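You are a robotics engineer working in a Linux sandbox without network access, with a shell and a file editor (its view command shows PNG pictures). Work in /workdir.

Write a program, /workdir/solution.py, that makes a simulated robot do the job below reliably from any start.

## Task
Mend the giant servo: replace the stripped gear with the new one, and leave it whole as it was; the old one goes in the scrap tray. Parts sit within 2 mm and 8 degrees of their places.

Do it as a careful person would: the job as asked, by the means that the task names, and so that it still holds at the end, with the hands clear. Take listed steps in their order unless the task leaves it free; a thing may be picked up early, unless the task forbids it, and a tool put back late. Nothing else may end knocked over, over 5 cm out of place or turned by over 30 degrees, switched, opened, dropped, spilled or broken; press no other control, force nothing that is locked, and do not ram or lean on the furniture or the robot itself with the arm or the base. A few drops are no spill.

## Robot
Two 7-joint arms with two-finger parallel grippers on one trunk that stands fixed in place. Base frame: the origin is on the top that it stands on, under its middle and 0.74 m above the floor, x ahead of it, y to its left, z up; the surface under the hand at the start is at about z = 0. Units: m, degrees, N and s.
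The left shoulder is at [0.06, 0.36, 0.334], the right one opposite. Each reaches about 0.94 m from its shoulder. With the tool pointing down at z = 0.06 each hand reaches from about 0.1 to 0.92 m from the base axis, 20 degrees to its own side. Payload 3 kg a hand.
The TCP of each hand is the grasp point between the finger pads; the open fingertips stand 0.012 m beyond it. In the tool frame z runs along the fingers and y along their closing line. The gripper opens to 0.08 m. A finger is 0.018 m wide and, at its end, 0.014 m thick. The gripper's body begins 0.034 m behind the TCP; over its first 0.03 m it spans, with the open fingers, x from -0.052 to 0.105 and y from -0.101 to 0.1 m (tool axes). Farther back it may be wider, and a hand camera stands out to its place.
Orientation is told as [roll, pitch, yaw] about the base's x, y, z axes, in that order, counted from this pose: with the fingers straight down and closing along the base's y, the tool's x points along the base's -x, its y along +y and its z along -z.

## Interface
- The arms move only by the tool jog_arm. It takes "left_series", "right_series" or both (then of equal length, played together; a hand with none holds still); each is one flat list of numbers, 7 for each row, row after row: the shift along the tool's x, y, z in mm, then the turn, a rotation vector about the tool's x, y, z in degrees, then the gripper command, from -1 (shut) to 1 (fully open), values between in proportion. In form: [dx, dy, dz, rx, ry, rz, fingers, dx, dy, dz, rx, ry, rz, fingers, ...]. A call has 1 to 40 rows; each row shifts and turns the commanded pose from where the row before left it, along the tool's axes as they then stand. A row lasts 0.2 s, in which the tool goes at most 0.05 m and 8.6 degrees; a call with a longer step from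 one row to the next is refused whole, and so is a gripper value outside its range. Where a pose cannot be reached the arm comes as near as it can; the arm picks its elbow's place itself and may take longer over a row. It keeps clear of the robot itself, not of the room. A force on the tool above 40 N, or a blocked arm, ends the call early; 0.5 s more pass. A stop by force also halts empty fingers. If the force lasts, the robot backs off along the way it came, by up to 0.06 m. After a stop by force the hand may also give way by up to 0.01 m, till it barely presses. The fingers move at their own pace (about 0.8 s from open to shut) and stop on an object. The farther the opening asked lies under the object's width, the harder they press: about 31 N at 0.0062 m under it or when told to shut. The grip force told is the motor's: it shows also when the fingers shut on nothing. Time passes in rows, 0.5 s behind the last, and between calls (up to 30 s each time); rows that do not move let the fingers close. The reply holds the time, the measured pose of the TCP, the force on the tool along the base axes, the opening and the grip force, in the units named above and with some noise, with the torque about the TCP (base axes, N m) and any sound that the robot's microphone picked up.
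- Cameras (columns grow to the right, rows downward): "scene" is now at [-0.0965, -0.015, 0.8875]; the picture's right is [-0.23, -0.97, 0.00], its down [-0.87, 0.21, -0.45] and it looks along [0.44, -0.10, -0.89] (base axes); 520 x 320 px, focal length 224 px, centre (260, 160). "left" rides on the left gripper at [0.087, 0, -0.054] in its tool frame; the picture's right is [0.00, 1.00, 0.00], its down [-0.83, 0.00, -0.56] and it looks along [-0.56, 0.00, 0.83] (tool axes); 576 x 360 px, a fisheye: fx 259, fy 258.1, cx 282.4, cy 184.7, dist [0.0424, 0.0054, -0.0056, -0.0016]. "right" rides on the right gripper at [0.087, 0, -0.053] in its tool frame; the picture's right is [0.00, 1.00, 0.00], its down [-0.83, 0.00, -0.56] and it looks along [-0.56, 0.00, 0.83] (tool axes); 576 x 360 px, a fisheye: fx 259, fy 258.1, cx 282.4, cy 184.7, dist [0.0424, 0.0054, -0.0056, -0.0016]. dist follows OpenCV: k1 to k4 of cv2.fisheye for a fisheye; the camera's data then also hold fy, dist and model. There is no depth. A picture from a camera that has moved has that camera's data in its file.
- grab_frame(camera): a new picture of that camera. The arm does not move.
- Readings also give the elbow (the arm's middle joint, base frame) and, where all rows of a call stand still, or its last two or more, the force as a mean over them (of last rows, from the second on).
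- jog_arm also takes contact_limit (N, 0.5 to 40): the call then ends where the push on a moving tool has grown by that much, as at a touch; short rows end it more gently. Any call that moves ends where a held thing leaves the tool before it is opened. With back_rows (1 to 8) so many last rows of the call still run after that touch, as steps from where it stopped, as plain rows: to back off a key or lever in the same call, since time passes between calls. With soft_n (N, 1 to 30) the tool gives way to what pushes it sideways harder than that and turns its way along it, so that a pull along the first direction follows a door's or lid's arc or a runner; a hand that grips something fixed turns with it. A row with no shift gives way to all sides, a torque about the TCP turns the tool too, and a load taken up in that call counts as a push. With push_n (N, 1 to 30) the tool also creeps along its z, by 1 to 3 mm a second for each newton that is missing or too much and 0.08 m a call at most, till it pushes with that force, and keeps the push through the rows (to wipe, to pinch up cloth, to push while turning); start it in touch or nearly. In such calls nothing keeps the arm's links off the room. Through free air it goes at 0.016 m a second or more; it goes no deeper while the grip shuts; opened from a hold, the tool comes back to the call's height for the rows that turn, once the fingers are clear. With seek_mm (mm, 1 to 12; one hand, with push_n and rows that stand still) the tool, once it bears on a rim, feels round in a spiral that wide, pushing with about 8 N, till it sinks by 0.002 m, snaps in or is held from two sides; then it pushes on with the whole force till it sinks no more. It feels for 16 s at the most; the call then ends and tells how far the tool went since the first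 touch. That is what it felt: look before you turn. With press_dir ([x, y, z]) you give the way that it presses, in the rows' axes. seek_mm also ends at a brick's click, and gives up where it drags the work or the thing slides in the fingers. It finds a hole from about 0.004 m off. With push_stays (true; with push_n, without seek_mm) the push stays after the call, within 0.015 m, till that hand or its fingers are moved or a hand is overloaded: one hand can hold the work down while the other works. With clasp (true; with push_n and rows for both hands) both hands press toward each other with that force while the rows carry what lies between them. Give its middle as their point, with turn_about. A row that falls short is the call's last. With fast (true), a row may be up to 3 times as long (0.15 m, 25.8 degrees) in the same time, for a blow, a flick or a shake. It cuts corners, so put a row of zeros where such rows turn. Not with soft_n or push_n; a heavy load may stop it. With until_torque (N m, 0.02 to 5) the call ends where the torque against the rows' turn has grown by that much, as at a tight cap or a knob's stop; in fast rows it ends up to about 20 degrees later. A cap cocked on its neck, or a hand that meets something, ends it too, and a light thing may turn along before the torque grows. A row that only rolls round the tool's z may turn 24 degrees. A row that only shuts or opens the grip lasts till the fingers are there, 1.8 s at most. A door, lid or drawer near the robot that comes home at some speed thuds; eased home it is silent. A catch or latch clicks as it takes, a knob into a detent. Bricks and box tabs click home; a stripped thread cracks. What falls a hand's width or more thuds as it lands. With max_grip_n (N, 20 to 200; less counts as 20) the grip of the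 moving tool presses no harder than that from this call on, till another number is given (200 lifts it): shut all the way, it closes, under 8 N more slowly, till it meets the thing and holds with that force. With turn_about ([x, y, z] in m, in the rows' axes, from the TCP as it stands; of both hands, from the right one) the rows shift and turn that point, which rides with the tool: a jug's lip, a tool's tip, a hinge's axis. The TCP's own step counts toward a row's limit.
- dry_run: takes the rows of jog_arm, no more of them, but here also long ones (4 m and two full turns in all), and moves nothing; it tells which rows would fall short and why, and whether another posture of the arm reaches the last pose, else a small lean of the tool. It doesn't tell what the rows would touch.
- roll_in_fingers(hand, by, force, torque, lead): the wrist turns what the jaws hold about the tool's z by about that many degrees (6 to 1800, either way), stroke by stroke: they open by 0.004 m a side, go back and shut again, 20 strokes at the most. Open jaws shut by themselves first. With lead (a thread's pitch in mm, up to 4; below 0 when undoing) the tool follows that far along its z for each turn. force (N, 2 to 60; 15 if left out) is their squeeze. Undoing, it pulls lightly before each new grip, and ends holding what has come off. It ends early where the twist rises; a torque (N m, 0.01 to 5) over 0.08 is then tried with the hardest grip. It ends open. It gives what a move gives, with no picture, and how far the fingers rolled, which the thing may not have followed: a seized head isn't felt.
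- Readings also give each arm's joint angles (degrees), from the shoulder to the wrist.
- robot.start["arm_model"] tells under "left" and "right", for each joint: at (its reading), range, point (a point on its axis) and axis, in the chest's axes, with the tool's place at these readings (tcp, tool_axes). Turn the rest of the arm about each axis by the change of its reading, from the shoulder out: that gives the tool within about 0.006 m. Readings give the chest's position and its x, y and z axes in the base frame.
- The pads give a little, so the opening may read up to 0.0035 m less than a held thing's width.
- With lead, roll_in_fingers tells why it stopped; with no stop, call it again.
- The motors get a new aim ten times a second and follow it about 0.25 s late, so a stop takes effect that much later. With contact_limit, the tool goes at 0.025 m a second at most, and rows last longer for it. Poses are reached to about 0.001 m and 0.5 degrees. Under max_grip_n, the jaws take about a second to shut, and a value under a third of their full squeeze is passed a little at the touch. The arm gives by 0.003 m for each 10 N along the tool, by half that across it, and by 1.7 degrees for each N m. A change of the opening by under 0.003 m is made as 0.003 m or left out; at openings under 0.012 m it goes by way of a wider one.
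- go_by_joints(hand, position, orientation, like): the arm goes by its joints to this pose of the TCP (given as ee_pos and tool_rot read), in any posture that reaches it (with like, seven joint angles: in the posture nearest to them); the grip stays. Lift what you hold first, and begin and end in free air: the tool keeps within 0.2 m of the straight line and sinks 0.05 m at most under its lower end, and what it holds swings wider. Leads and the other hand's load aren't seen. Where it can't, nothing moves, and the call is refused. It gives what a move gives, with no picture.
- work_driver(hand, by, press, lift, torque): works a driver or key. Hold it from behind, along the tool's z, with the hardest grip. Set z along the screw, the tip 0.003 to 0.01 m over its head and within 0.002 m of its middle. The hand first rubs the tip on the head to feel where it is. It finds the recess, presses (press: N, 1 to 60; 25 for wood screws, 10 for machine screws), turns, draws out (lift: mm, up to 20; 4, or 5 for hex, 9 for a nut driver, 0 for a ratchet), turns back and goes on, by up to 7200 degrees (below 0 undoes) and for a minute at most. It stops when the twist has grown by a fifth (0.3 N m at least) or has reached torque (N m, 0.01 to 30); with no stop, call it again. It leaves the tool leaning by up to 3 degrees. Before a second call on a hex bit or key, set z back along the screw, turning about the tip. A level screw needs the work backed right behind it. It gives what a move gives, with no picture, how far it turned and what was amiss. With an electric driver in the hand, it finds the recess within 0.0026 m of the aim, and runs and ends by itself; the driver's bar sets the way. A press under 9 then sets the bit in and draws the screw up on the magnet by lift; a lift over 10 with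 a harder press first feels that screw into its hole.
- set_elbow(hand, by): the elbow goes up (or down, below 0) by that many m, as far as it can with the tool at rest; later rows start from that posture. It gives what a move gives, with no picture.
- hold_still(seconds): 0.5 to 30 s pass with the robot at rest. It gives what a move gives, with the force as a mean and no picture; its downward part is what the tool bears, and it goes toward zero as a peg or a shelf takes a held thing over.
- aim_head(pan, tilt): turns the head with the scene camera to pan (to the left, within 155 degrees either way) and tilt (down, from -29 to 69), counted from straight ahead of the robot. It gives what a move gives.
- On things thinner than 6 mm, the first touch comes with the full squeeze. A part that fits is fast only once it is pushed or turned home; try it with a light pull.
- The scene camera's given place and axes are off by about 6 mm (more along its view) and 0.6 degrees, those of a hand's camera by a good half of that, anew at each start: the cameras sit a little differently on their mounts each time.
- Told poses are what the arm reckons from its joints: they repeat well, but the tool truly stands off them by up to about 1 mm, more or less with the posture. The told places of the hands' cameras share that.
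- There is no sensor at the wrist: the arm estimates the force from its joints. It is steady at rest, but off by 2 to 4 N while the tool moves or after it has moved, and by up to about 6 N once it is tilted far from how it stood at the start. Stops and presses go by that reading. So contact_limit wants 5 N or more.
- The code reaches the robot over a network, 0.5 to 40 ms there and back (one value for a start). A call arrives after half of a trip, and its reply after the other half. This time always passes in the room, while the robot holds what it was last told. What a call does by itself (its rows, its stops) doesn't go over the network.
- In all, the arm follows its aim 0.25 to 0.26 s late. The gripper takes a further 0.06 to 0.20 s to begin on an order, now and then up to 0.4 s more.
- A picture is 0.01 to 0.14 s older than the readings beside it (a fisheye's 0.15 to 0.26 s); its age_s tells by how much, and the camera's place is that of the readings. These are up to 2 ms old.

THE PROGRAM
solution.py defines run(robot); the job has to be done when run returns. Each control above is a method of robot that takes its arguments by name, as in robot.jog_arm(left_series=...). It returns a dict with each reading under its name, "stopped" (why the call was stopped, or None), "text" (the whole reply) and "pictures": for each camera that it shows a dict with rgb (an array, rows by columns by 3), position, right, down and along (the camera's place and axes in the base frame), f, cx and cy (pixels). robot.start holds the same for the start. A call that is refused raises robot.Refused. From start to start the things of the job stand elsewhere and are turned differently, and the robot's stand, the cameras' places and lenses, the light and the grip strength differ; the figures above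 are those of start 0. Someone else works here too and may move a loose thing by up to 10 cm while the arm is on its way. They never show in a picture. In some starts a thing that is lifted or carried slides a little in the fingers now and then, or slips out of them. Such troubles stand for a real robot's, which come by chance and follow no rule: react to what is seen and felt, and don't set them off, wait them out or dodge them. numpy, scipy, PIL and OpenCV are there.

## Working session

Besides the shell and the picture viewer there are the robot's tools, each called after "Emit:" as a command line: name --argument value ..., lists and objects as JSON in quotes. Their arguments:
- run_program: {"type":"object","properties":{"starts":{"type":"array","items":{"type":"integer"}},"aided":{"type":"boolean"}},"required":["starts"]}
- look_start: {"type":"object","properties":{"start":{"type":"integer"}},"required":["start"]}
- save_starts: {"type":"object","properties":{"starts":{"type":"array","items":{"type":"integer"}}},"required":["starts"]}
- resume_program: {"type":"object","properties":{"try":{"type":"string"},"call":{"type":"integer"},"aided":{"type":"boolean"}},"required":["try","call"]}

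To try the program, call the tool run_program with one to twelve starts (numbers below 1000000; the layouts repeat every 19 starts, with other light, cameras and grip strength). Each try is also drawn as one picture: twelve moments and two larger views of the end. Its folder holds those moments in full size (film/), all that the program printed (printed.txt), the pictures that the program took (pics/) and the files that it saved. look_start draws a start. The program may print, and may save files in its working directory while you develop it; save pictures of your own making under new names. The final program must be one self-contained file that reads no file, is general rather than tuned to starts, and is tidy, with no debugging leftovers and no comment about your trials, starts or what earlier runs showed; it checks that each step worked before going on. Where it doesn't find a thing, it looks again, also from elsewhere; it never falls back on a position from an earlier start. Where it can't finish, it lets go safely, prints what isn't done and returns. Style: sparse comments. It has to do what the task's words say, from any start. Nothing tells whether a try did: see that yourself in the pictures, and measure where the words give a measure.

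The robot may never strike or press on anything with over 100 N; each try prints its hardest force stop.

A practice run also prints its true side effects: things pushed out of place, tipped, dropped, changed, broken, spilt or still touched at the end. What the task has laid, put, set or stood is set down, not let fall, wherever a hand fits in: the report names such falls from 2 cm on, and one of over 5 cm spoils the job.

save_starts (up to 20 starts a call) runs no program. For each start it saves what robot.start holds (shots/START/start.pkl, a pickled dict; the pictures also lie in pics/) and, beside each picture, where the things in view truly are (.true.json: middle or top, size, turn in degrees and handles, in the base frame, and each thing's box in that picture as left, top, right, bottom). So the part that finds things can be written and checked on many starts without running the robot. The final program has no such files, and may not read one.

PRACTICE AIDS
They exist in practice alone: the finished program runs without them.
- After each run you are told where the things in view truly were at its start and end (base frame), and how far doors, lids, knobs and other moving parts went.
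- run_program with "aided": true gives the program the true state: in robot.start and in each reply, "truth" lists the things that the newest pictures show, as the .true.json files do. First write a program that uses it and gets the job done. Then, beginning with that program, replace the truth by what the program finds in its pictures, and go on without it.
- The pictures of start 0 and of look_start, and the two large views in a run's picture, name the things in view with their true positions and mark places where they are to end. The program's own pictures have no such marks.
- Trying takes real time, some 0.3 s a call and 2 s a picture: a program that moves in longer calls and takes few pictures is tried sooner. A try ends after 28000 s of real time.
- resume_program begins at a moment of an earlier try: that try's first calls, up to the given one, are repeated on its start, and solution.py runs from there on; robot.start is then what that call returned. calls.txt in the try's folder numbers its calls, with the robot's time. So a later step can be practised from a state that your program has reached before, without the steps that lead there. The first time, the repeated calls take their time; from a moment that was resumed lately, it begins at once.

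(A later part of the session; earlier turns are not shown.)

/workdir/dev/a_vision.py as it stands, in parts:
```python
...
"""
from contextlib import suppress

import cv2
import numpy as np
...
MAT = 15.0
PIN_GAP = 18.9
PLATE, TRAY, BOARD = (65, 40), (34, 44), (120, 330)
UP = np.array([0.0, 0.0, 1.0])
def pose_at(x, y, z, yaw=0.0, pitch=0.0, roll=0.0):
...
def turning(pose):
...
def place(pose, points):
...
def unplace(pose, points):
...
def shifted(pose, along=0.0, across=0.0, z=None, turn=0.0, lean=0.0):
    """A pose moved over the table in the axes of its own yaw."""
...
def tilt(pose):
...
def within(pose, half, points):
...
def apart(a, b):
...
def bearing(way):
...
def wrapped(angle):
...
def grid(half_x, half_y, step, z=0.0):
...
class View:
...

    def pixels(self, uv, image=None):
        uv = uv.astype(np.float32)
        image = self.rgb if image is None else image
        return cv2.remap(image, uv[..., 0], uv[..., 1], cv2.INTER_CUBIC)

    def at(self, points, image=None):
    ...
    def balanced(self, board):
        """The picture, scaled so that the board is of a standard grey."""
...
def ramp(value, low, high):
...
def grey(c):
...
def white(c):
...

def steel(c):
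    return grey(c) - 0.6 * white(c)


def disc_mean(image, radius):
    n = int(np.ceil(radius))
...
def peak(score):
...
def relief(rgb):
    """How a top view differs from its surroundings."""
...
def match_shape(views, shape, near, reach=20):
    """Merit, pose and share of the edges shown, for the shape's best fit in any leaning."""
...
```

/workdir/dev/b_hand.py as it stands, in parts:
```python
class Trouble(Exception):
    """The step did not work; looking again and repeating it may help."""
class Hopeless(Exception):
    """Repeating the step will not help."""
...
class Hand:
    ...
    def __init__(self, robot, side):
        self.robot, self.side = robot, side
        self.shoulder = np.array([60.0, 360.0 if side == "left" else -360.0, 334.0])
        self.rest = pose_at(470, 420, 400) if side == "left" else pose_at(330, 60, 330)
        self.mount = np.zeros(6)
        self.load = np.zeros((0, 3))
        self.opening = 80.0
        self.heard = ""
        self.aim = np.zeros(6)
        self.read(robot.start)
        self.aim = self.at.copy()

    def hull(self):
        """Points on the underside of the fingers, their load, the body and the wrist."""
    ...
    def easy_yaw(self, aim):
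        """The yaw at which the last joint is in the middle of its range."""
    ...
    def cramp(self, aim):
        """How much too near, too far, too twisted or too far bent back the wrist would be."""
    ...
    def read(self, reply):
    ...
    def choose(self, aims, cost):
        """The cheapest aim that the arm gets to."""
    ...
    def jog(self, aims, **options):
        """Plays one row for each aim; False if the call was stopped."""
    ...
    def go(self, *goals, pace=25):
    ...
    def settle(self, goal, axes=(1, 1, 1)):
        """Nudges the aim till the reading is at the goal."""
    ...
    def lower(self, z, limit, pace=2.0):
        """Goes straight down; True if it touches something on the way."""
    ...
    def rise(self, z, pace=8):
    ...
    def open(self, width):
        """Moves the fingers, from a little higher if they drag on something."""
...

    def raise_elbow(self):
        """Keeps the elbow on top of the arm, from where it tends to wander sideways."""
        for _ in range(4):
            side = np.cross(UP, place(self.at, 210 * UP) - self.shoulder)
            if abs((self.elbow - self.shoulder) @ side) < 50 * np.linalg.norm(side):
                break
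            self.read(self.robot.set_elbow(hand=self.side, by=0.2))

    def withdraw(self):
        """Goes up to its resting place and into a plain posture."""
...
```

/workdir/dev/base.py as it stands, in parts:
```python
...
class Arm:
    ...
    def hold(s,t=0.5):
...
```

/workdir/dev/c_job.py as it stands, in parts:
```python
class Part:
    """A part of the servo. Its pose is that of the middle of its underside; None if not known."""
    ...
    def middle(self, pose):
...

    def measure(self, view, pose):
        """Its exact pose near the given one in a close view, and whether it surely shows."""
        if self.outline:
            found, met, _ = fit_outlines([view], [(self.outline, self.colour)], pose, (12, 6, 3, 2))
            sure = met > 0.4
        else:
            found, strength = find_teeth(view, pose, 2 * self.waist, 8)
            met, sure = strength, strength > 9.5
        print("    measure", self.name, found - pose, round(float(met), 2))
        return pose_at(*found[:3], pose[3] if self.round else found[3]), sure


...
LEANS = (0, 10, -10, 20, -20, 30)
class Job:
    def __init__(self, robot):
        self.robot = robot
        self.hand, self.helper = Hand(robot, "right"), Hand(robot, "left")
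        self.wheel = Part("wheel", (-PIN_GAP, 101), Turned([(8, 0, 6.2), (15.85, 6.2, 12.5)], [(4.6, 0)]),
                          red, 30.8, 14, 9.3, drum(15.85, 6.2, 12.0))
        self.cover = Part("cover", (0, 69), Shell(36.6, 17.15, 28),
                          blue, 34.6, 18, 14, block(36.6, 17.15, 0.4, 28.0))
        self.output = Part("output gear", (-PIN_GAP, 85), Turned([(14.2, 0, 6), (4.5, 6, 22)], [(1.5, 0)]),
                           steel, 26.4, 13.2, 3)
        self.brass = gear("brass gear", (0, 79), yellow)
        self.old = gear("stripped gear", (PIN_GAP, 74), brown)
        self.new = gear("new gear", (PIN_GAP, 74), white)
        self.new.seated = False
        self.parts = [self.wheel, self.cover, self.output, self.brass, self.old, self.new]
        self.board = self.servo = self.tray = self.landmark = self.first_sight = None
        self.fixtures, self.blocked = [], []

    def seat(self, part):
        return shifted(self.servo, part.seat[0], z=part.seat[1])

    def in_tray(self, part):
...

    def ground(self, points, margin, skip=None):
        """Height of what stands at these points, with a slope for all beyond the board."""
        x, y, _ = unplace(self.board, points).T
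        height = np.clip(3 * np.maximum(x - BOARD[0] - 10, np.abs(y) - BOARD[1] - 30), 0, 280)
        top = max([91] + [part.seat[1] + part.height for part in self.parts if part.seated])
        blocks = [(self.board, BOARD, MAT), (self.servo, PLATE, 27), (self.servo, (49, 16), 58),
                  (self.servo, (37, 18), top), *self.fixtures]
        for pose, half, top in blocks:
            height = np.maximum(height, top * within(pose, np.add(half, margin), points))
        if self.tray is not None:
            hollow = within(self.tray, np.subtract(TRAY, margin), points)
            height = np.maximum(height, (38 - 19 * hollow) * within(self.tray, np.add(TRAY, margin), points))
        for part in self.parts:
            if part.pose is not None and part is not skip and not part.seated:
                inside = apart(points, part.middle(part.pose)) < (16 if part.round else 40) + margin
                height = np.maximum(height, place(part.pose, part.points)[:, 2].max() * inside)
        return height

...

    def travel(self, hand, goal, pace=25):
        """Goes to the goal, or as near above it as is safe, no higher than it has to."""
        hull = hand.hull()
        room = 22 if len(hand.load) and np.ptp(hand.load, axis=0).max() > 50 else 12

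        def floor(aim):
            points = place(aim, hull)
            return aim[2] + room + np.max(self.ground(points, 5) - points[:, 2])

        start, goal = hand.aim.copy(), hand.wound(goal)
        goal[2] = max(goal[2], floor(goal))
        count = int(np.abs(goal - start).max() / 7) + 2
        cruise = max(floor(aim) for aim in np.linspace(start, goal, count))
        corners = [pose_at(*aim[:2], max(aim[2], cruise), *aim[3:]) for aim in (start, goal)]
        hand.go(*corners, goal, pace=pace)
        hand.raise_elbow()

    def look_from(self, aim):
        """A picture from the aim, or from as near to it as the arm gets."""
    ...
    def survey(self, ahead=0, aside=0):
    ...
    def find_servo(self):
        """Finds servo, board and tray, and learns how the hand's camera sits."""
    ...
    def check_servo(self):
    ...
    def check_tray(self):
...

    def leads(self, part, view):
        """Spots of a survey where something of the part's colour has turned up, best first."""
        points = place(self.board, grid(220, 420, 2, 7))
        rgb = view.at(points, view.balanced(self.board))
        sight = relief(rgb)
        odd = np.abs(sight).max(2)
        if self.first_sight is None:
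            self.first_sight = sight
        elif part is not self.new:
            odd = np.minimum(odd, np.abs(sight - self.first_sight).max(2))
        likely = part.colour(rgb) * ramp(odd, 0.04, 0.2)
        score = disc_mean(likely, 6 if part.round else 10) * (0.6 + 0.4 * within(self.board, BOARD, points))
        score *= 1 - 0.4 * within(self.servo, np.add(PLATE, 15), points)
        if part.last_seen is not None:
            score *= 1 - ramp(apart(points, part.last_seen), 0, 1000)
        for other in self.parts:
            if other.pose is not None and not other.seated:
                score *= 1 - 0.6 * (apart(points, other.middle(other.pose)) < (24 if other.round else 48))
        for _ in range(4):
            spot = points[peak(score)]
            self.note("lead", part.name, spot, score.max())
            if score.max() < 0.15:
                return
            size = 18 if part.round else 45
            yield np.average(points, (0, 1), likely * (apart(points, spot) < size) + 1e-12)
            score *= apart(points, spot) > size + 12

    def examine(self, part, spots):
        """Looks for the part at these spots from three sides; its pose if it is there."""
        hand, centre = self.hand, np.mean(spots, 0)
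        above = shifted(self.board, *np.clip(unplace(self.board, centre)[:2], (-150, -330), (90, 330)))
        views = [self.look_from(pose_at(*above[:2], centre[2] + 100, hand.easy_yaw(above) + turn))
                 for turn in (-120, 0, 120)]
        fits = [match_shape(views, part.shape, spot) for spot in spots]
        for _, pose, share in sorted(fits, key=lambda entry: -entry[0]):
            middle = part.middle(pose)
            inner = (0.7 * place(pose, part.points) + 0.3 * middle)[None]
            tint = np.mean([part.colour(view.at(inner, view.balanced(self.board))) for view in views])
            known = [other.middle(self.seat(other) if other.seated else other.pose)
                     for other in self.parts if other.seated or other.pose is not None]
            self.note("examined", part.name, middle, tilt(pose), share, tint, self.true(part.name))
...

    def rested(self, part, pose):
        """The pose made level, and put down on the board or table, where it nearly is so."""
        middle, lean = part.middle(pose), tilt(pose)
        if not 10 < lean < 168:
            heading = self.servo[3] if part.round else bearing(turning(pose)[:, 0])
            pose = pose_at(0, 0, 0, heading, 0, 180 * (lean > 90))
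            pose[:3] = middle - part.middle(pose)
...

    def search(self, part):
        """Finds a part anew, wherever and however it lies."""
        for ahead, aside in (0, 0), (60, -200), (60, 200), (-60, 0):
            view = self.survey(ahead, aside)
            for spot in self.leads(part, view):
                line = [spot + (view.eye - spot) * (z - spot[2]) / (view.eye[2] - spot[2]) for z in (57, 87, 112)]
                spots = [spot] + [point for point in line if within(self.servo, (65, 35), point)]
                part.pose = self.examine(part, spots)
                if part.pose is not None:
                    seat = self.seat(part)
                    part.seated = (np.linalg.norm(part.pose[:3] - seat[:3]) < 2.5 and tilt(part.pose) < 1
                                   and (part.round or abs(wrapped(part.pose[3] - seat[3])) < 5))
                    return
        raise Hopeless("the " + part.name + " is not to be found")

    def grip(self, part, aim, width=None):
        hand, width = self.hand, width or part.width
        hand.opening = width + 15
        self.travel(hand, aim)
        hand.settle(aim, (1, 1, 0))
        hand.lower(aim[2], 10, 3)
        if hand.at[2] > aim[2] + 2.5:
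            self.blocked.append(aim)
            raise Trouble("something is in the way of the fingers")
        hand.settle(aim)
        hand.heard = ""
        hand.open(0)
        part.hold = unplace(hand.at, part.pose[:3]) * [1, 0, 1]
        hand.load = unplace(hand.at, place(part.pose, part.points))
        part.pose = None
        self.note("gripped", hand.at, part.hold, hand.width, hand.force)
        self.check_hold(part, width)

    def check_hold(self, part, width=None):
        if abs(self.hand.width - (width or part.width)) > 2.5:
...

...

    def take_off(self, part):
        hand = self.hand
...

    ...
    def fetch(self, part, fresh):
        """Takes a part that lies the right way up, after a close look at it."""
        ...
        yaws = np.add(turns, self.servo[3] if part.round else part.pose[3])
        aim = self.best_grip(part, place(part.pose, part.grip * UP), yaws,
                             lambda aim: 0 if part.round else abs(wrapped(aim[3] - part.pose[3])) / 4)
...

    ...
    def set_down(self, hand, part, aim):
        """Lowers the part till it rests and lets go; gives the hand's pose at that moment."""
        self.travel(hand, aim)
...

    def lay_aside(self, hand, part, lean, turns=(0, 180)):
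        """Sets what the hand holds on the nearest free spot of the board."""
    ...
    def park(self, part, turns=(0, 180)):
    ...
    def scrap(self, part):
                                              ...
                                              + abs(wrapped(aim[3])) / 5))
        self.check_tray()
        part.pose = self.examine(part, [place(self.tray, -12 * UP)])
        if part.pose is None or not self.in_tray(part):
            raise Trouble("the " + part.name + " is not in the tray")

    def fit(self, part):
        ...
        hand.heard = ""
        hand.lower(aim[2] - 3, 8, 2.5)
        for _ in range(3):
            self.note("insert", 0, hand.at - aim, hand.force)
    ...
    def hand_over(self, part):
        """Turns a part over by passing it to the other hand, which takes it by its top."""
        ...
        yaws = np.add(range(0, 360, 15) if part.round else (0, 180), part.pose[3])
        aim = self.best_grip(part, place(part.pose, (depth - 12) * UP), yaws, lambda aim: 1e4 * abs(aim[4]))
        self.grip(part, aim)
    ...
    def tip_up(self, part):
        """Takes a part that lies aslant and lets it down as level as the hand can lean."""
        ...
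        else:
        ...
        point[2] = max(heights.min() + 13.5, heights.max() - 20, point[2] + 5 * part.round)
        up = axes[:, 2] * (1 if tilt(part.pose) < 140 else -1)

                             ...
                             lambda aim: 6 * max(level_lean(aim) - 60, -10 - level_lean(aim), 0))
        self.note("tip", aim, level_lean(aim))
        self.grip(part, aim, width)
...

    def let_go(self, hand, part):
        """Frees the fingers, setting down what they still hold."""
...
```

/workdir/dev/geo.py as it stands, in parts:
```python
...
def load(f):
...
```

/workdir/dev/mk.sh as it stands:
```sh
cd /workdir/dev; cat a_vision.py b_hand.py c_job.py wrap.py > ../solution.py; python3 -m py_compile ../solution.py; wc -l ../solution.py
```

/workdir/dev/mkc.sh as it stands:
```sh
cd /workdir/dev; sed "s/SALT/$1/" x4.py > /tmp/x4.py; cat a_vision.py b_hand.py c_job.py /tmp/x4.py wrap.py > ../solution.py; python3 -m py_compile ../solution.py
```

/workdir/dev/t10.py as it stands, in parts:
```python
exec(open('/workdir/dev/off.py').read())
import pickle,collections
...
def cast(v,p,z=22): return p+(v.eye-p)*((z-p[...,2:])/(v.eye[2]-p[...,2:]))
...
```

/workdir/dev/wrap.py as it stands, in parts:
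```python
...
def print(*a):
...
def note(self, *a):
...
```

View /tmp/m1.png

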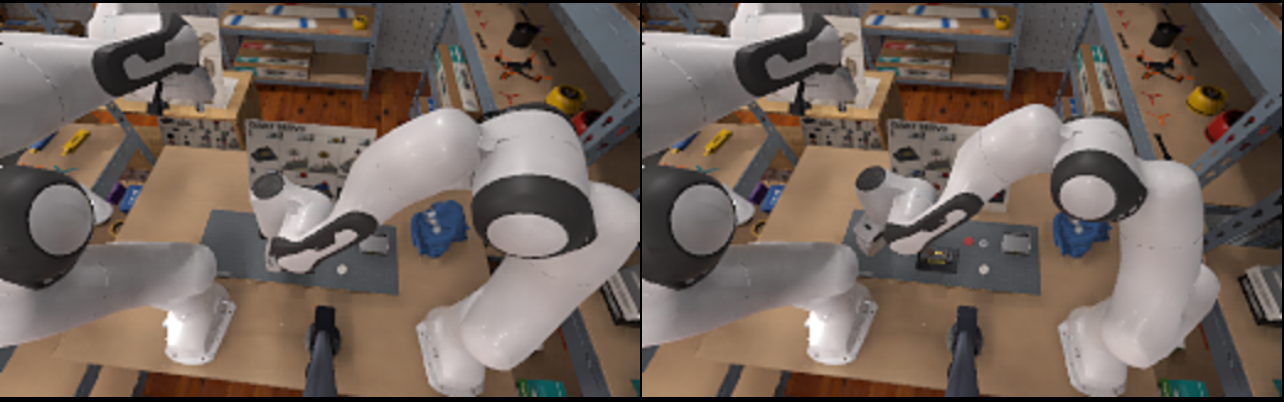

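```bash
cd /workdir/dev; mkdir -p v4; cp a_vision.py b_hand.py c_job.py v4/; python3 - <<'E'
import re
def sub(f,a,b):
    s=open(f).read(); assert s.count(a)==1,(f,a,s.count(a)); open(f,'w').write(s.replace(a,b))
def between(f,a,b,new):
    s=open(f).read(); i=s.index(a); j=s.index(b,i) if b else len(s); open(f,'w').write(s[:i]+new+s[j:])
A,B,C='a_vision.py','b_hand.py','c_job.py'
sub(A,'''def steel(c):
    return grey(c) - 0.6 * white(c)


''','')
sub(A,'''    def pixels(self, uv, image=None):''','''    def cast(self, points, z):
        """Where the lines of sight through the points meet the height z."""
        return points + (self.eye - points) * (z - points[..., 2:]) / (self.eye[2] - points[..., 2:])

    def pixels(self, uv, image=None):''')
sub(B,'pose_at(470, 420, 400)','pose_at(600, 420, 430)')
sub(B,'''    def raise_elbow(self):''','''    def release(self):
        """Lets go of its resting load and rises; rocks it off if it clings to a finger."""
        base, width = self.aim.copy(), self.width
        clear = place(self.at, self.load)[:, 2].max() + 18
        for rock in 0, 8, -8:
            self.open(width + 10)
            if rock:
                self.jog([base + pose_at(0, 0, 0, pitch=k) for k in (rock, rock, 0, -rock, -rock, 0)])
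            self.rise(clear)
            self.open(0)
            if self.width < 3:
                self.load, self.opening = self.load[:0], 45
                return
            self.lower(base[2] - 3, 7)
            base = self.aim.copy()
        raise Trouble("a part clings to the fingers")

    def raise_elbow(self):''')
sub(C,'steel, 26.4','grey, 26.4')
sub(C,'''    def measure(self, view, pose):''','''    def bounds(self):
        """The upright box around it: middle, half sizes and top."""
        points = place(self.pose, self.points)
        low, high = points.min(0), points.max(0)
        return pose_at(*(low + high) / 2), (high - low)[:2] / 2, high[2]

    def measure(self, view, pose):''')
sub(C,'''        self.fixtures, self.blocked = [], []
''','''        self.fixtures, self.blocked = [], []
        self.steps = [("take off", part, self.park) for part in self.parts[:4]]
        self.steps.append(("scrap", self.old, self.scrap))
        self.steps += [("fit", part, self.fit) for part in [self.new] + self.parts[3::-1]]
''')
between(C,'    def ground(','    def travel(','''    def loose(self, skip=None):
        return [part for part in self.parts if part.pose is not None and not part.seated and part is not skip]

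    def solids(self):
        return [(self.board, BOARD, MAT), (self.servo, PLATE, 27), (self.servo, (37, 18), 69)]

    def ground(self, points, margin, skip=None):
        """Height of what stands at these points, with a slope for all beyond the board."""
        x, y, _ = unplace(self.board, points).T
        height = np.clip(3 * np.maximum(x - BOARD[0] - 10, np.abs(y) - BOARD[1] - 30), 0, 280)
        top = max([91] + [part.seat[1] + part.height for part in self.parts if part.seated])
        blocks = [*self.solids(), (self.servo, (49, 16), 58), (self.servo, (37, 18), top), *self.fixtures]
        for pose, half, top in blocks + [part.bounds() for part in self.loose(skip)]:
            height = np.maximum(height, top * within(pose, np.add(half, margin), points))
        if self.tray is not None:
            hollow = within(self.tray, np.subtract(TRAY, margin), points)
            height = np.maximum(height, (38 - 19 * hollow) * within(self.tray, np.add(TRAY, margin), points))
        return height

    def awkward(self, hand, aim, margin=4, skip=None):
        """Zero where the hand is within reach and clear of everything."""
        points = place(aim, hand.hull())
        clash = np.clip(self.ground(points, margin, skip) - points[:, 2], 0, 30).sum()
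        repeats = sum(apart(aim, old) < 25 and aim[2] < old[2] and abs(wrapped(aim[3] - old[3])) < 25
                      for old in self.blocked)
        return clash + 20 * hand.cramp(aim) + 100 * repeats

''')
between(C,'    def leads(','    def rested(','''    def leads(self, part, view):
        """Spots of a survey where something of the part's colour has turned up, best first."""
        points = place(self.board, grid(220, 420, 2, 7))
        rgb = view.at(points, view.balanced(self.board))
        sights = [relief(rgb)]
        if self.first_sight is None:
            self.first_sight = sights[0]
        elif part is not self.new:
            sights.append(sights[0] - self.first_sight)
        odd = np.abs(sights).max(-1).min(0)
        crisp = np.hypot(*np.gradient(sights, axis=(1, 2))).max(-1).min(0)
        unknown = 1 - 0.5 * within(self.servo, (46, 24), view.cast(points, 88))
        for pose, half, _ in map(Part.bounds, self.loose()):
            unknown *= 1 - 0.6 * within(pose, half + 5, view.cast(points, pose[2]))
        likely, size = part.colour(rgb) * ramp(odd, 0.04, 0.2), 18 if part.round else 36
        score = disc_mean(likely * unknown, size / 3)
        score *= ramp(disc_mean(ramp(crisp, 0.02, 0.06) * unknown, size / 2), -0.2, 0.5)
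        score *= 0.6 + 0.4 * within(self.board, BOARD, points) - 0.3 * within(self.servo, np.add(PLATE, 15), points)
        if part.last_seen is not None:
            score *= 1 - ramp(apart(points, part.last_seen), 0, 1000)
        for _ in range(4):
            spot = points[peak(score)]
            self.note("lead", part.name, spot, score.max())
            if score.max() < 0.06:
                return
            yield np.average(points, (0, 1), likely * (apart(points, spot) < 1.2 * size) + 1e-12)
            score *= apart(points, spot) > size + 14

    def suspects(self, part):
        """Groups of spots at which the part may be, the likeliest first."""
        for ahead, aside in (0, 0), (40, -160), (40, 160), (-50, 0):
            view = self.survey(ahead, aside)
            for spot in self.leads(part, view):
                line = [view.cast(spot, z) for z in (57, 87, 112)]
                yield [spot] + [point for point in line if within(self.servo, (65, 35), point)]
            if ahead == 0:
                yield [place(self.servo, [along, 0, 92]) for along in (-PIN_GAP, PIN_GAP)]
                yield [place(self.tray, [0, across, -10]) for across in (-15, 15)]

    def possible(self, part, pose):
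        """Whether the part could rest so: on something, and not within anything."""
        points = place(pose, part.points)
        sunk = [within(at, np.subtract(half, 3), points) & (points[:, 2] < top - 4) for at, half, top in self.solids()]
        others = [other.middle(self.seat(other)) for other in self.parts if other.seated]
        others += [other.middle(other.pose) for other in self.loose()]
        return (np.any(sunk, 0).mean() < 0.02 and np.min(points[:, 2] - self.ground(points, 3)) < 6
                and all(np.linalg.norm(part.middle(pose) - middle) > 4 for middle in others))

    def examine(self, part, spots):
        """Looks for the part at these spots from three sides; True if it is there."""
        hand, centre, part.pose = self.hand, np.mean(spots, 0), None
        above = shifted(self.board, *np.clip(unplace(self.board, centre)[:2], (-150, -330), (90, 330)))
        views = [self.look_from(pose_at(*above[:2], centre[2] + 100, hand.easy_yaw(above) + turn))
                 for turn in (-120, 0, 120)]
        fits = [match_shape(views, part.shape, spot) for spot in spots]
        for _, pose, share in sorted(fits, key=lambda entry: -entry[0]):
            inner = (0.7 * place(pose, part.points) + 0.3 * part.middle(pose))[None]
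            tint = np.mean([part.colour(view.at(inner, view.balanced(self.board))) for view in views])
            self.note("examined", part.name, part.middle(pose), tilt(pose), share, tint, bool(self.possible(part, pose)), self.true(part.name))
            if share > 0.47 and tint > 0.35 and (self.possible(part, pose) or not self.fixtures):
                part.pose = self.rested(part, pose)
                return True
        return False

''')
between(C,'    def search(','    def check_hold(','''    def search(self, part):
        """Finds a part anew, wherever and however it lies."""
        for spots in self.suspects(part):
            with suppress(Trouble):
                if self.examine(part, spots):
                    seat = self.seat(part)
                    part.seated = (np.linalg.norm(part.pose[:3] - seat[:3]) < 2.5 and tilt(part.pose) < 1
                                   and (part.round or abs(wrapped(part.pose[3] - seat[3])) < 5))
                    return
        raise Hopeless("the " + part.name + " is not to be found")

    def grip(self, part, aim, width=None):
        hand, width = self.hand, width or part.width
        hand.opening = width + 15
        self.travel(hand, aim)
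        hand.settle(aim, (1, 1, 0))
        hand.lower(aim[2], 10, 3)
        if hand.at[2] > aim[2] + 2.5:
            self.blocked.append(hand.at)
            raise Trouble("something is in the way of the fingers")
        hand.settle(aim)
        hand.heard = ""
        hand.open(0)
        self.note("gripped", hand.at, unplace(hand.at, part.pose[:3]), hand.width, hand.force)
        if abs(hand.width - width) > 2.5:
            self.blocked.append(hand.at + pose_at(0, 0, 2))
            raise Trouble("the fingers did not get the " + part.name)
        part.hold = unplace(hand.at, part.pose[:3]) * [1, 0, 1]
        hand.load = unplace(hand.at, place(part.pose, part.points))
        part.pose = None

''')
between(C,'    def check_hold(','    def take_off(','''    def check_hold(self, part):
        if abs(self.hand.width - part.width) > 2.5:
            raise Trouble("the " + part.name + " is not in the fingers")

    def best_grip(self, part, points, yaws, cost):
        """The aim that puts the pads at one of the points, with the most room and the least lean."""
        self.hand.opening, aims = part.width + 15, []
        for point, yaw, lean in product(points, yaws, LEANS):
            aim = pose_at(*point, yaw, lean)
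            aim[:2] -= (turning(aim) @ [np.clip(lean / 4, -5, 5), 0, -12])[:2]
            aim[2] -= (turning(aim) @ [9 * np.sign(lean), 0, -12])[2] + 12
            aims.append(aim)
        return self.hand.choose(aims, lambda aim: self.awkward(self.hand, aim, skip=part) + cost(aim)
                                + aim[4] ** 2 / 10 + abs(wrapped(aim[3] - self.servo[3])) / 20)

''')
sub(A,'from contextlib import suppress\n','from contextlib import suppress\nfrom itertools import product\n')
sub(C,'self.best_grip(part, place(part.pose, part.grip * UP), yaws,','self.best_grip(part, [place(part.pose, part.grip * UP)], yaws,')
sub(C,'self.best_grip(part, place(part.pose, (depth - 12) * UP), yaws,','self.best_grip(part, [place(part.pose, (depth - 12) * UP)], yaws,')
sub(C,'''            self.blocked.append(aim)
            raise Trouble("something is in the way of the " + part.name)
        hand.load = hand.load[:0]
        hand.open(hand.width + 10)
        part.last_seen = hand.at.copy()
        hand.rise(hand.aim[2] + 25)
''','''            self.blocked.append(hand.at)
            raise Trouble("something is in the way of the " + part.name)
        part.last_seen = hand.at
        hand.release()
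''')
sub(C,'''"""Lowers the part till it rests and lets go; gives the hand's pose at that moment."""''','''"""Lowers the part till it rests, and lets go."""''')
sub(C,'''        self.check_tray()
        part.pose = self.examine(part, [place(self.tray, -12 * UP)])
        if part.pose is None or not self.in_tray(part):
            raise Trouble("the " + part.name + " is not in the tray")
''','''        if not self.scrapped(part):
            raise Trouble("the " + part.name + " is not in the tray")

    def scrapped(self, part):
        self.check_tray()
        spot = place(self.tray, -12 * UP) if part.pose is None else part.middle(part.pose)
        return self.examine(part, [spot]) and self.in_tray(part)
''')
sub(C,'''        hand.lower(aim[2] - 3, 8, 2.5)
''','''        if not hand.lower(aim[2] - 8, 8, 2.5):
            raise Trouble("there is no seat under the " + part.name)
''')
between(C,'        up = axes[:, 2] * (1','        self.note("tip"','''        points = [point + lift * UP + slide * np.cross(side, UP) / np.linalg.norm(side)
                  for lift in (0, 5, 10) for slide in (0, -5, 5)]
        up = axes[:, 2] * (1 if tilt(part.pose) < 140 else -1)

        def level_lean(aim):
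            ahead, _, high = up @ turning(pose_at(*aim[:4]))
            return aim[4] + np.degrees(np.arctan2(-ahead, high))

        def cost(aim):
            lean = level_lean(aim)
            return 6 * (max(lean - 60, -10 - lean, 0) + np.linalg.norm(aim[:3] - point))

        yaws = bearing(side) + np.array([-90, 90])
        if part.round and up[2] > 0.85:
            yaws = [*yaws, *self.servo[3] + np.arange(0, 360, 90)]
        aim = self.best_grip(part, points, yaws, cost)
''')
between(C,'    def let_go(',None,'''    def make_room(self, part):
        """Parks elsewhere a part that was in the way of the fingers; True if there is one."""
        if any(apart(old, part.pose) < 30 for old in self.blocked):
            for other in self.loose(part):
                pose, half, _ = other.bounds()
                near = within(pose, half + 10, place(part.pose, part.points)).any()
                if near and tilt(other.pose) < 1 and other is not self.old:
                    self.bring(other, self.park)
                    part.pose, self.blocked = None, []
                    return True
        return False

    def let_go(self, hand, part):
        """Frees the fingers, setting down what they still hold."""
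        for _ in range(3):
            if len(hand.load) and hand.width > 3 and not part.seated:
                hand.rise(hand.aim[2] + 16, 3)
                with suppress(Trouble):
                    self.lay_aside(hand, part, hand.aim[4])
        part.last_seen, hand.load = hand.at, hand.load[:0]
        hand.open(max(hand.width + 10, 45))
        hand.rise(max(hand.aim[2] + 30, 130))

    def free_hands(self, part):
        self.let_go(self.hand, part)
        if apart(self.helper.aim, self.helper.rest) > 5:
            self.hand.go(pose_at(*self.hand.aim[:2] - [0, 60], *self.hand.aim[2:]))
            self.let_go(self.helper, part)
            self.helper.withdraw()

    def recover(self, part):
        self.free_hands(part)
        part.pose, part.seated = None, False
        self.check_servo()
        if part is self.old:
            self.check_tray()

    def attempt(self, part, deliver):
        """Delivers the part (True), or else gets it nearer to lying the right way."""
        fresh = part.pose is None and not part.seated
        if fresh:
            self.search(part)
            if part is self.old and self.in_tray(part):
                return True
        if part.seated:
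            self.take_off(part)
        elif tilt(part.pose) < 1:
            self.fetch(part, fresh)
            if abs(part.twist) > 90:
                return self.park(part, (90, 270))
        elif tilt(part.pose) > 179:
            return self.hand_over(part)
        else:
            return None if self.make_room(part) else self.tip_up(part)
        deliver(part)
        return True

    def bring(self, part, deliver):
        """Picks a part up and delivers it, looking for it anew after each mishap."""
        upset = False
        for _ in range(14):
            try:
                if upset:
                    self.recover(part)
                upset = False
                if self.attempt(part, deliver):
                    return
            except Trouble as trouble:
                print("Trying again:", trouble)
                self.note("SLIP", part.name, str(trouble), self.hand.at)
                upset = True
        raise Hopeless("the " + part.name + " could not be brought to its place")

    def get_ready(self):
        for _ in range(3):
            with suppress(Trouble):
                self.helper.withdraw()
                self.hand.raise_elbow()
                self.find_servo()
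                self.search(self.new)
                self.check_tray()
                return self.fixtures.append((self.new.pose, (6, 6), self.new.pose[2] + 15))
        raise Hopeless("the arm does not get around the board")

    def mend(self):
        self.get_ready()
        while self.steps:
            self.bring(*self.steps[0][1:])
            del self.steps[0]
        self.steps.append(("scrap", self.old, self.scrap))
        if not self.scrapped(self.old):
            self.bring(self.old, self.scrap)


def run(robot):
    job = Job(robot)
    try:
        job.mend()
        print("Done: the servo is whole with the new gear in it, and the stripped gear is in the tray.")
    except (Trouble, Hopeless, robot.Refused) as trouble:
        print(f"Not done, as {trouble}:", ", ".join(f"{verb} the {part.name}" for verb, part, _ in job.steps))
        with suppress(Trouble, robot.Refused):
            job.free_hands(job.steps[0][1])
    with suppress(Trouble, robot.Refused):
        job.hand.rise(300, 25)
''')
E
sh mk.sh; grep -n "free_hands\|def recover" -A6 c_job.py | sed -n 1,20p
```

```text
1357 ../solution.py
517:    def free_hands(self, part):
518-        self.let_go(self.hand, part)
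519-        if apart(self.helper.aim, self.helper.rest) > 5:
520-            self.hand.go(pose_at(*self.hand.aim[:2] - [0, 60], *self.hand.aim[2:]))
521-            self.let_go(self.helper, part)
522-            self.helper.withdraw()
523-
524:    def recover(self, part):
525:        self.free_hands(part)
526-        part.pose, part.seated = None, False
527-        self.check_servo()
528-        if part is self.old:
529-            self.check_tray()
530-
531-    def attempt(self, part, deliver):
--
596:            job.free_hands(job.steps[0][1])
597-    with suppress(Trouble, robot.Refused):
598-        job.hand.rise(300, 25)
```

```bash
cd /workdir/dev; cat > ed.py <<'E'
def sub(f,a,b):
    s=open(f).read(); assert s.count(a)==1,(f,a,s.count(a)); open(f,'w').write(s.replace(a,b))
def between(f,a,b,new):
    s=open(f).read(); i=s.index(a); j=s.index(b,i) if b else len(s); open(f,'w').write(s[:i]+new+s[j:])
A,B,C=['/workdir/dev/'+f for f in ('a_vision.py','b_hand.py','c_job.py')]
E
python3 - <<'E'
from ed import *
between(C,'    def free_hands(','    def recover(','''    def free_hands(self, part):
        if apart(self.helper.aim, self.helper.rest) > 5:
            self.let_go(self.helper, part)
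            self.helper.withdraw()
        self.let_go(self.hand, part)

''')
sub(C,'(self.possible(part, pose) or not self.fixtures)','self.possible(part, pose)')
sub(C,'self.ground(points, 3)) < 6','self.ground(points, 3)) < 14')
sub(C,'part.pose, self.blocked = None, []','part.pose = None')
sub(C,'''        upset = False
        for _ in range(14):''','''        upset, self.blocked = False, []
        for _ in range(14):''')
E
sh mkc.sh 2
```

```text
(no output)
```

Emit:
run_program --starts '[22,23,24,25,26,27]' --aided true

```text
start 22: the program ran to its end; ended at 782 s after 502 calls; force stops 0; side effects: none; picture: runs/031_start22/film.png
truly, at the start (base frame, m): new gear middle [0.205, -0.09, 0.03], turned -90.0 degrees; gear cover middle [0.225, 0.06, 0.083], turned -90.0 degrees; servo wheel middle [0.225, 0.041, 0.107], turned -90.0 degrees; scrap tray top [0.305, -0.19, 0.019], turned -90.0 degrees; giant servo leaflet middle [0.54, 0.023, 0.133], turned -87.0 degrees; scrap tray middle [0.305, -0.19, 0.026], turned -90.0 degrees; club t-shirt middle [0.394, -0.415, 0.035], its own corners (two of the hem, then the upper outer ends) [[0.313, -0.411, 0.002], [0.389, -0.392, 0.001], [0.41, -0.513, 0.001], [0.333, -0.342, 0.003]], the middle of its top edge [0.485, -0.468, 0.002], 17% lying open
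truly, at the end (base frame, m): new gear middle [0.224, 0.079, 0.079], turned -90.0 degrees; brass gear middle [0.234, 0.252, 0.02], turned -89.0 degrees; output gear middle [0.295, -0.087, 0.026], turned -89.0 degrees; gear cover middle [0.294, 0.182, 0.029], turned -90.0 degrees; servo wheel middle [0.295, -0.038, 0.022], turned -90.0 degrees; stripped gear middle [0.303, -0.189, 0.024], turned -179.0 degrees; scrap tray top [0.305, -0.19, 0.019], turned -90.0 degrees; giant servo middle [0.225, 0.06, 0.054], turned -90.0 degrees; servo board middle [0.265, 0.06, 0.015], turned -90.0 degrees; spares box leaflet middle [0.864, 0.62, 0.273], turned -90.0 degrees; giant servo leaflet middle [0.54, 0.023, 0.133], turned -87.0 degrees
Not done, as the brass gear could not be brought to its place: fit the brass gear, fit the output gear, fit the cover, fit the wheel

start 23: the program ran to its end; ended at 585 s after 377 calls; force stops 0; side effects: none; picture: runs/031_start23/film.png
truly, at the start (base frame, m): new gear middle [0.255, -0.04, 0.03], turned -90.0 degrees; gear cover middle [0.275, 0.11, 0.083], turned -90.0 degrees; servo wheel middle [0.275, 0.091, 0.107], turned -90.0 degrees; scrap tray top [0.355, -0.14, 0.019], turned -90.0 degrees; giant servo leaflet middle [0.596, 0.143, 0.133], turned -91.0 degrees; scrap tray middle [0.355, -0.14, 0.026], turned -90.0 degrees; club t-shirt middle [0.444, -0.365, 0.035], its own corners (two of the hem, then the upper outer ends) [[0.363, -0.361, 0.002], [0.439, -0.342, 0.001], [0.46, -0.463, 0.001], [0.383, -0.292, 0.003]], the middle of its top edge [0.535, -0.418, 0.002], 17% lying open; servo board middle [0.315, 0.11, 0.015], turned -90.0 degrees
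truly, at the end (base frame, m): gear cover middle [0.275, 0.11, 0.083], turned -90.0 degrees; servo wheel middle [0.275, 0.091, 0.107], turned -15.0 degrees; stripped gear middle [0.351, -0.139, 0.024], turned -180.0 degrees; scrap tray top [0.355, -0.14, 0.019], turned -90.0 degrees; scrap tray middle [0.355, -0.14, 0.026], turned -90.0 degrees; club t-shirt middle [0.444, -0.365, 0.035], its own corners (two of the hem, then the upper outer ends) [[0.363, -0.361, 0.002], [0.439, -0.342, 0.001], [0.46, -0.463, 0.001], [0.383, -0.292, 0.003]], the middle of its top edge [0.535, -0.418, 0.002], 17% lying open; giant servo middle [0.275, 0.11, 0.054], turned -90.0 degrees; servo board middle [0.315, 0.11, 0.015], turned -90.0 degrees; giant servo leaflet middle [0.596, 0.143, 0.133], turned -91.0 degrees; spares box leaflet middle [0.914, 0.67, 0.273], turned -90.0 degrees
Done

start 24: the program ran to its end; ended at 496 s after 215 calls; force stops 0; side effects: none; picture: runs/031_start24/film.png
truly, at the start (base frame, m): new gear middle [0.255, -0.04, 0.03], turned -90.0 degrees; gear cover middle [0.275, 0.11, 0.083], turned -90.0 degrees; servo wheel middle [0.275, 0.091, 0.107], turned -90.0 degrees; scrap tray top [0.355, -0.14, 0.019], turned -90.0 degrees; giant servo leaflet middle [0.57, 0.045, 0.133], turned -89.0 degrees; servo board middle [0.315, 0.11, 0.015], turned -90.0 degrees; giant servo middle [0.275, 0.11, 0.054], turned -90.0 degrees; scrap tray middle [0.355, -0.14, 0.026], turned -90.0 degrees; club t-shirt middle [0.444, -0.365, 0.035], its own corners (two of the hem, then the upper outer ends) [[0.363, -0.36, 0.002], [0.439, -0.342, 0.001], [0.46, -0.463, 0.001], [0.383, -0.292, 0.003]], the middle of its top edge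 [0.536, -0.418, 0.002], 17% lying open; carbon arm middle [0.659, -0.585, 0.213], turned -176.0 degrees
truly, at the end (base frame, m): new gear middle [0.255, -0.04, 0.03], turned -90.0 degrees; output gear middle [0.275, 0.091, 0.096], turned -90.0 degrees; gear cover middle [0.275, 0.11, 0.084], turned -90.0 degrees; servo wheel middle [0.344, 0.018, 0.022], turned -90.0 degrees; scrap tray top [0.355, -0.14, 0.019], turned -90.0 degrees; spares box leaflet middle [0.914, 0.67, 0.273], turned -90.0 degrees
Not done, as the cover could not be brought to its place: take off the cover, take off the output gear, take off the brass gear, scrap the stripped gear, fit the new gear, fit the brass gear, fit the output gear, fit the cover, fit the wheel

start 25: the program ran to its end; ended at 801 s after 444 calls; force stops 1, the hardest at 40 N; side effects: none; picture: runs/031_start25/film.png
truly, at the start (base frame, m): new gear middle [0.255, -0.04, 0.03], turned -90.0 degrees; output gear middle [0.275, 0.091, 0.096], turned -90.0 degrees; gear cover middle [0.275, 0.11, 0.083], turned -90.0 degrees; servo wheel middle [0.275, 0.091, 0.107], turned -90.0 degrees; scrap tray top [0.355, -0.14, 0.019], turned -90.0 degrees; giant servo leaflet middle [0.574, 0.086, 0.133], turned -83.0 degrees; scrap tray middle [0.355, -0.14, 0.026], turned -90.0 degrees; club t-shirt middle [0.444, -0.365, 0.035], its own corners (two of the hem, then the upper outer ends) [[0.363, -0.36, 0.002], [0.439, -0.342, 0.001], [0.46, -0.463, 0.001], [0.383, -0.292, 0.003]], the middle of its top edge [0.536, -0.418, 0.002], 17% lying open; servo board middle [0.315, 0.11, 0.015], turned -90.0 degrees; giant servo middle [0.275, 0.11, 0.054], turned -90.0 degrees
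truly, at the end (base frame, m): new gear middle [0.274, 0.129, 0.079], turned -90.0 degrees; brass gear middle [0.328, 0.102, 0.02], turned -52.0 degrees; output gear middle [0.347, 0.013, 0.026], turned -90.0 degrees; gear cover middle [0.347, 0.203, 0.029], turned -90.0 degrees; servo wheel middle [0.287, 0.003, 0.022], turned -90.0 degrees; stripped gear middle [0.356, -0.143, 0.024], turned 180.0 degrees; scrap tray top [0.355, -0.14, 0.019], turned -90.0 degrees; giant servo middle [0.275, 0.11, 0.054], turned -90.0 degrees; servo board middle [0.315, 0.11, 0.015], turned -90.0 degrees; giant servo leaflet middle [0.574, 0.086, 0.133], turned -83.0 degrees; scrap tray middle [0.355, -0.14, 0.026], turned -90.0 degrees; spares box leaflet middle [0.914, 0.67, 0.273], turned -90.0 degrees
Not done, as the brass gear could not be brought to its place: fit the brass gear, fit the output gear, fit the cover, fit the wheel

start 26: the program ran to its end; ended at 509 s after 332 calls; force stops 0; side effects: none; picture: runs/031_start26/film.png
truly, at the start (base frame, m): new gear middle [0.255, -0.04, 0.03], turned -90.0 degrees; gear cover middle [0.275, 0.11, 0.083], turned -90.0 degrees; servo wheel middle [0.275, 0.091, 0.107], turned -90.0 degrees; scrap tray top [0.355, -0.14, 0.019], turned -90.0 degrees; giant servo leaflet middle [0.565, 0.125, 0.133], turned -94.0 degrees; scrap tray middle [0.355, -0.14, 0.026], turned -90.0 degrees; club t-shirt middle [0.444, -0.365, 0.035], its own corners (two of the hem, then the upper outer ends) [[0.363, -0.36, 0.002], [0.439, -0.342, 0.001], [0.46, -0.463, 0.001], [0.383, -0.292, 0.003]], the middle of its top edge [0.536, -0.418, 0.002], 17% lying open; servo board middle [0.315, 0.11, 0.015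], turned -90.0 degrees; giant servo middle [0.275, 0.11, 0.054], turned -90.0 degrees
truly, at the end (base frame, m): new gear middle [0.275, 0.129, 0.079], turned -90.0 degrees; gear cover middle [0.275, 0.11, 0.083], turned -90.0 degrees; servo wheel middle [0.275, 0.091, 0.107], turned -90.0 degrees; stripped gear middle [0.35, -0.14, 0.024], turned 112.0 degrees; scrap tray top [0.355, -0.14, 0.019], turned -90.0 degrees; scrap tray middle [0.355, -0.14, 0.026], turned -90.0 degrees; club t-shirt middle [0.444, -0.365, 0.035], its own corners (two of the hem, then the upper outer ends) [[0.363, -0.36, 0.002], [0.439, -0.342, 0.001], [0.46, -0.463, 0.001], [0.383, -0.292, 0.003]], the middle of its top edge [0.536, -0.418, 0.002], 17% lying open; giant servo middle [0.275, 0.11, 0.054], turned -90.0 degrees; servo board middle [0.315, 0.11, 0.015], turned -90.0 degrees; giant servo leaflet middle [0.565, 0.125, 0.133], turned -94.0 degrees; spares box leaflet middle [0.914, 0.67, 0.273], turned -90.0 degrees
Done

start 27: the program ran to its end; ended at 1025 s after 528 calls; force stops 0; side effects: none; picture: runs/031_start27/film.png
truly, at the start (base frame, m): new gear middle [0.255, -0.04, 0.03], turned -90.0 degrees; gear cover middle [0.275, 0.11, 0.083], turned -90.0 degrees; servo wheel middle [0.275, 0.091, 0.107], turned -90.0 degrees; scrap tray top [0.355, -0.14, 0.019], turned -90.0 degrees; giant servo leaflet middle [0.581, 0.144, 0.133], turned -98.0 degrees; scrap tray middle [0.355, -0.14, 0.026], turned -90.0 degrees; giant servo middle [0.275, 0.11, 0.054], turned -90.0 degrees; servo board middle [0.315, 0.11, 0.015], turned -90.0 degrees; club t-shirt middle [0.444, -0.365, 0.035], its own corners (two of the hem, then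 the upper outer ends) [[0.363, -0.36, 0.002], [0.439, -0.342, 0.001], [0.46, -0.463, 0.001], [0.383, -0.292, 0.003]], the middle of its top edge [0.536, -0.418, 0.002], 17% lying open
truly, at the end (base frame, m): new gear middle [0.275, 0.129, 0.079], turned -90.0 degrees; brass gear middle [0.275, 0.11, 0.084], turned 173.0 degrees; output gear middle [0.275, 0.091, 0.096], turned -96.0 degrees; gear cover middle [0.37, 0.084, 0.029], turned -81.0 degrees; servo wheel middle [0.347, 0.02, 0.022], turned -90.0 degrees; stripped gear middle [0.355, -0.141, 0.024], turned -180.0 degrees; scrap tray top [0.355, -0.14, 0.019], turned -90.0 degrees; giant servo middle [0.275, 0.11, 0.054], turned -90.0 degrees; servo board middle [0.315, 0.11, 0.015], turned -90.0 degrees; giant servo leaflet middle [0.581, 0.144, 0.133], turned -98.0 degrees; scrap tray middle [0.355, -0.14, 0.026], turned -90.0 degrees; spares box leaflet middle [0.914, 0.67, 0.273], turned -90.0 degrees
Not done, as the cover could not be brought to its place: fit the cover, fit the wheel
```

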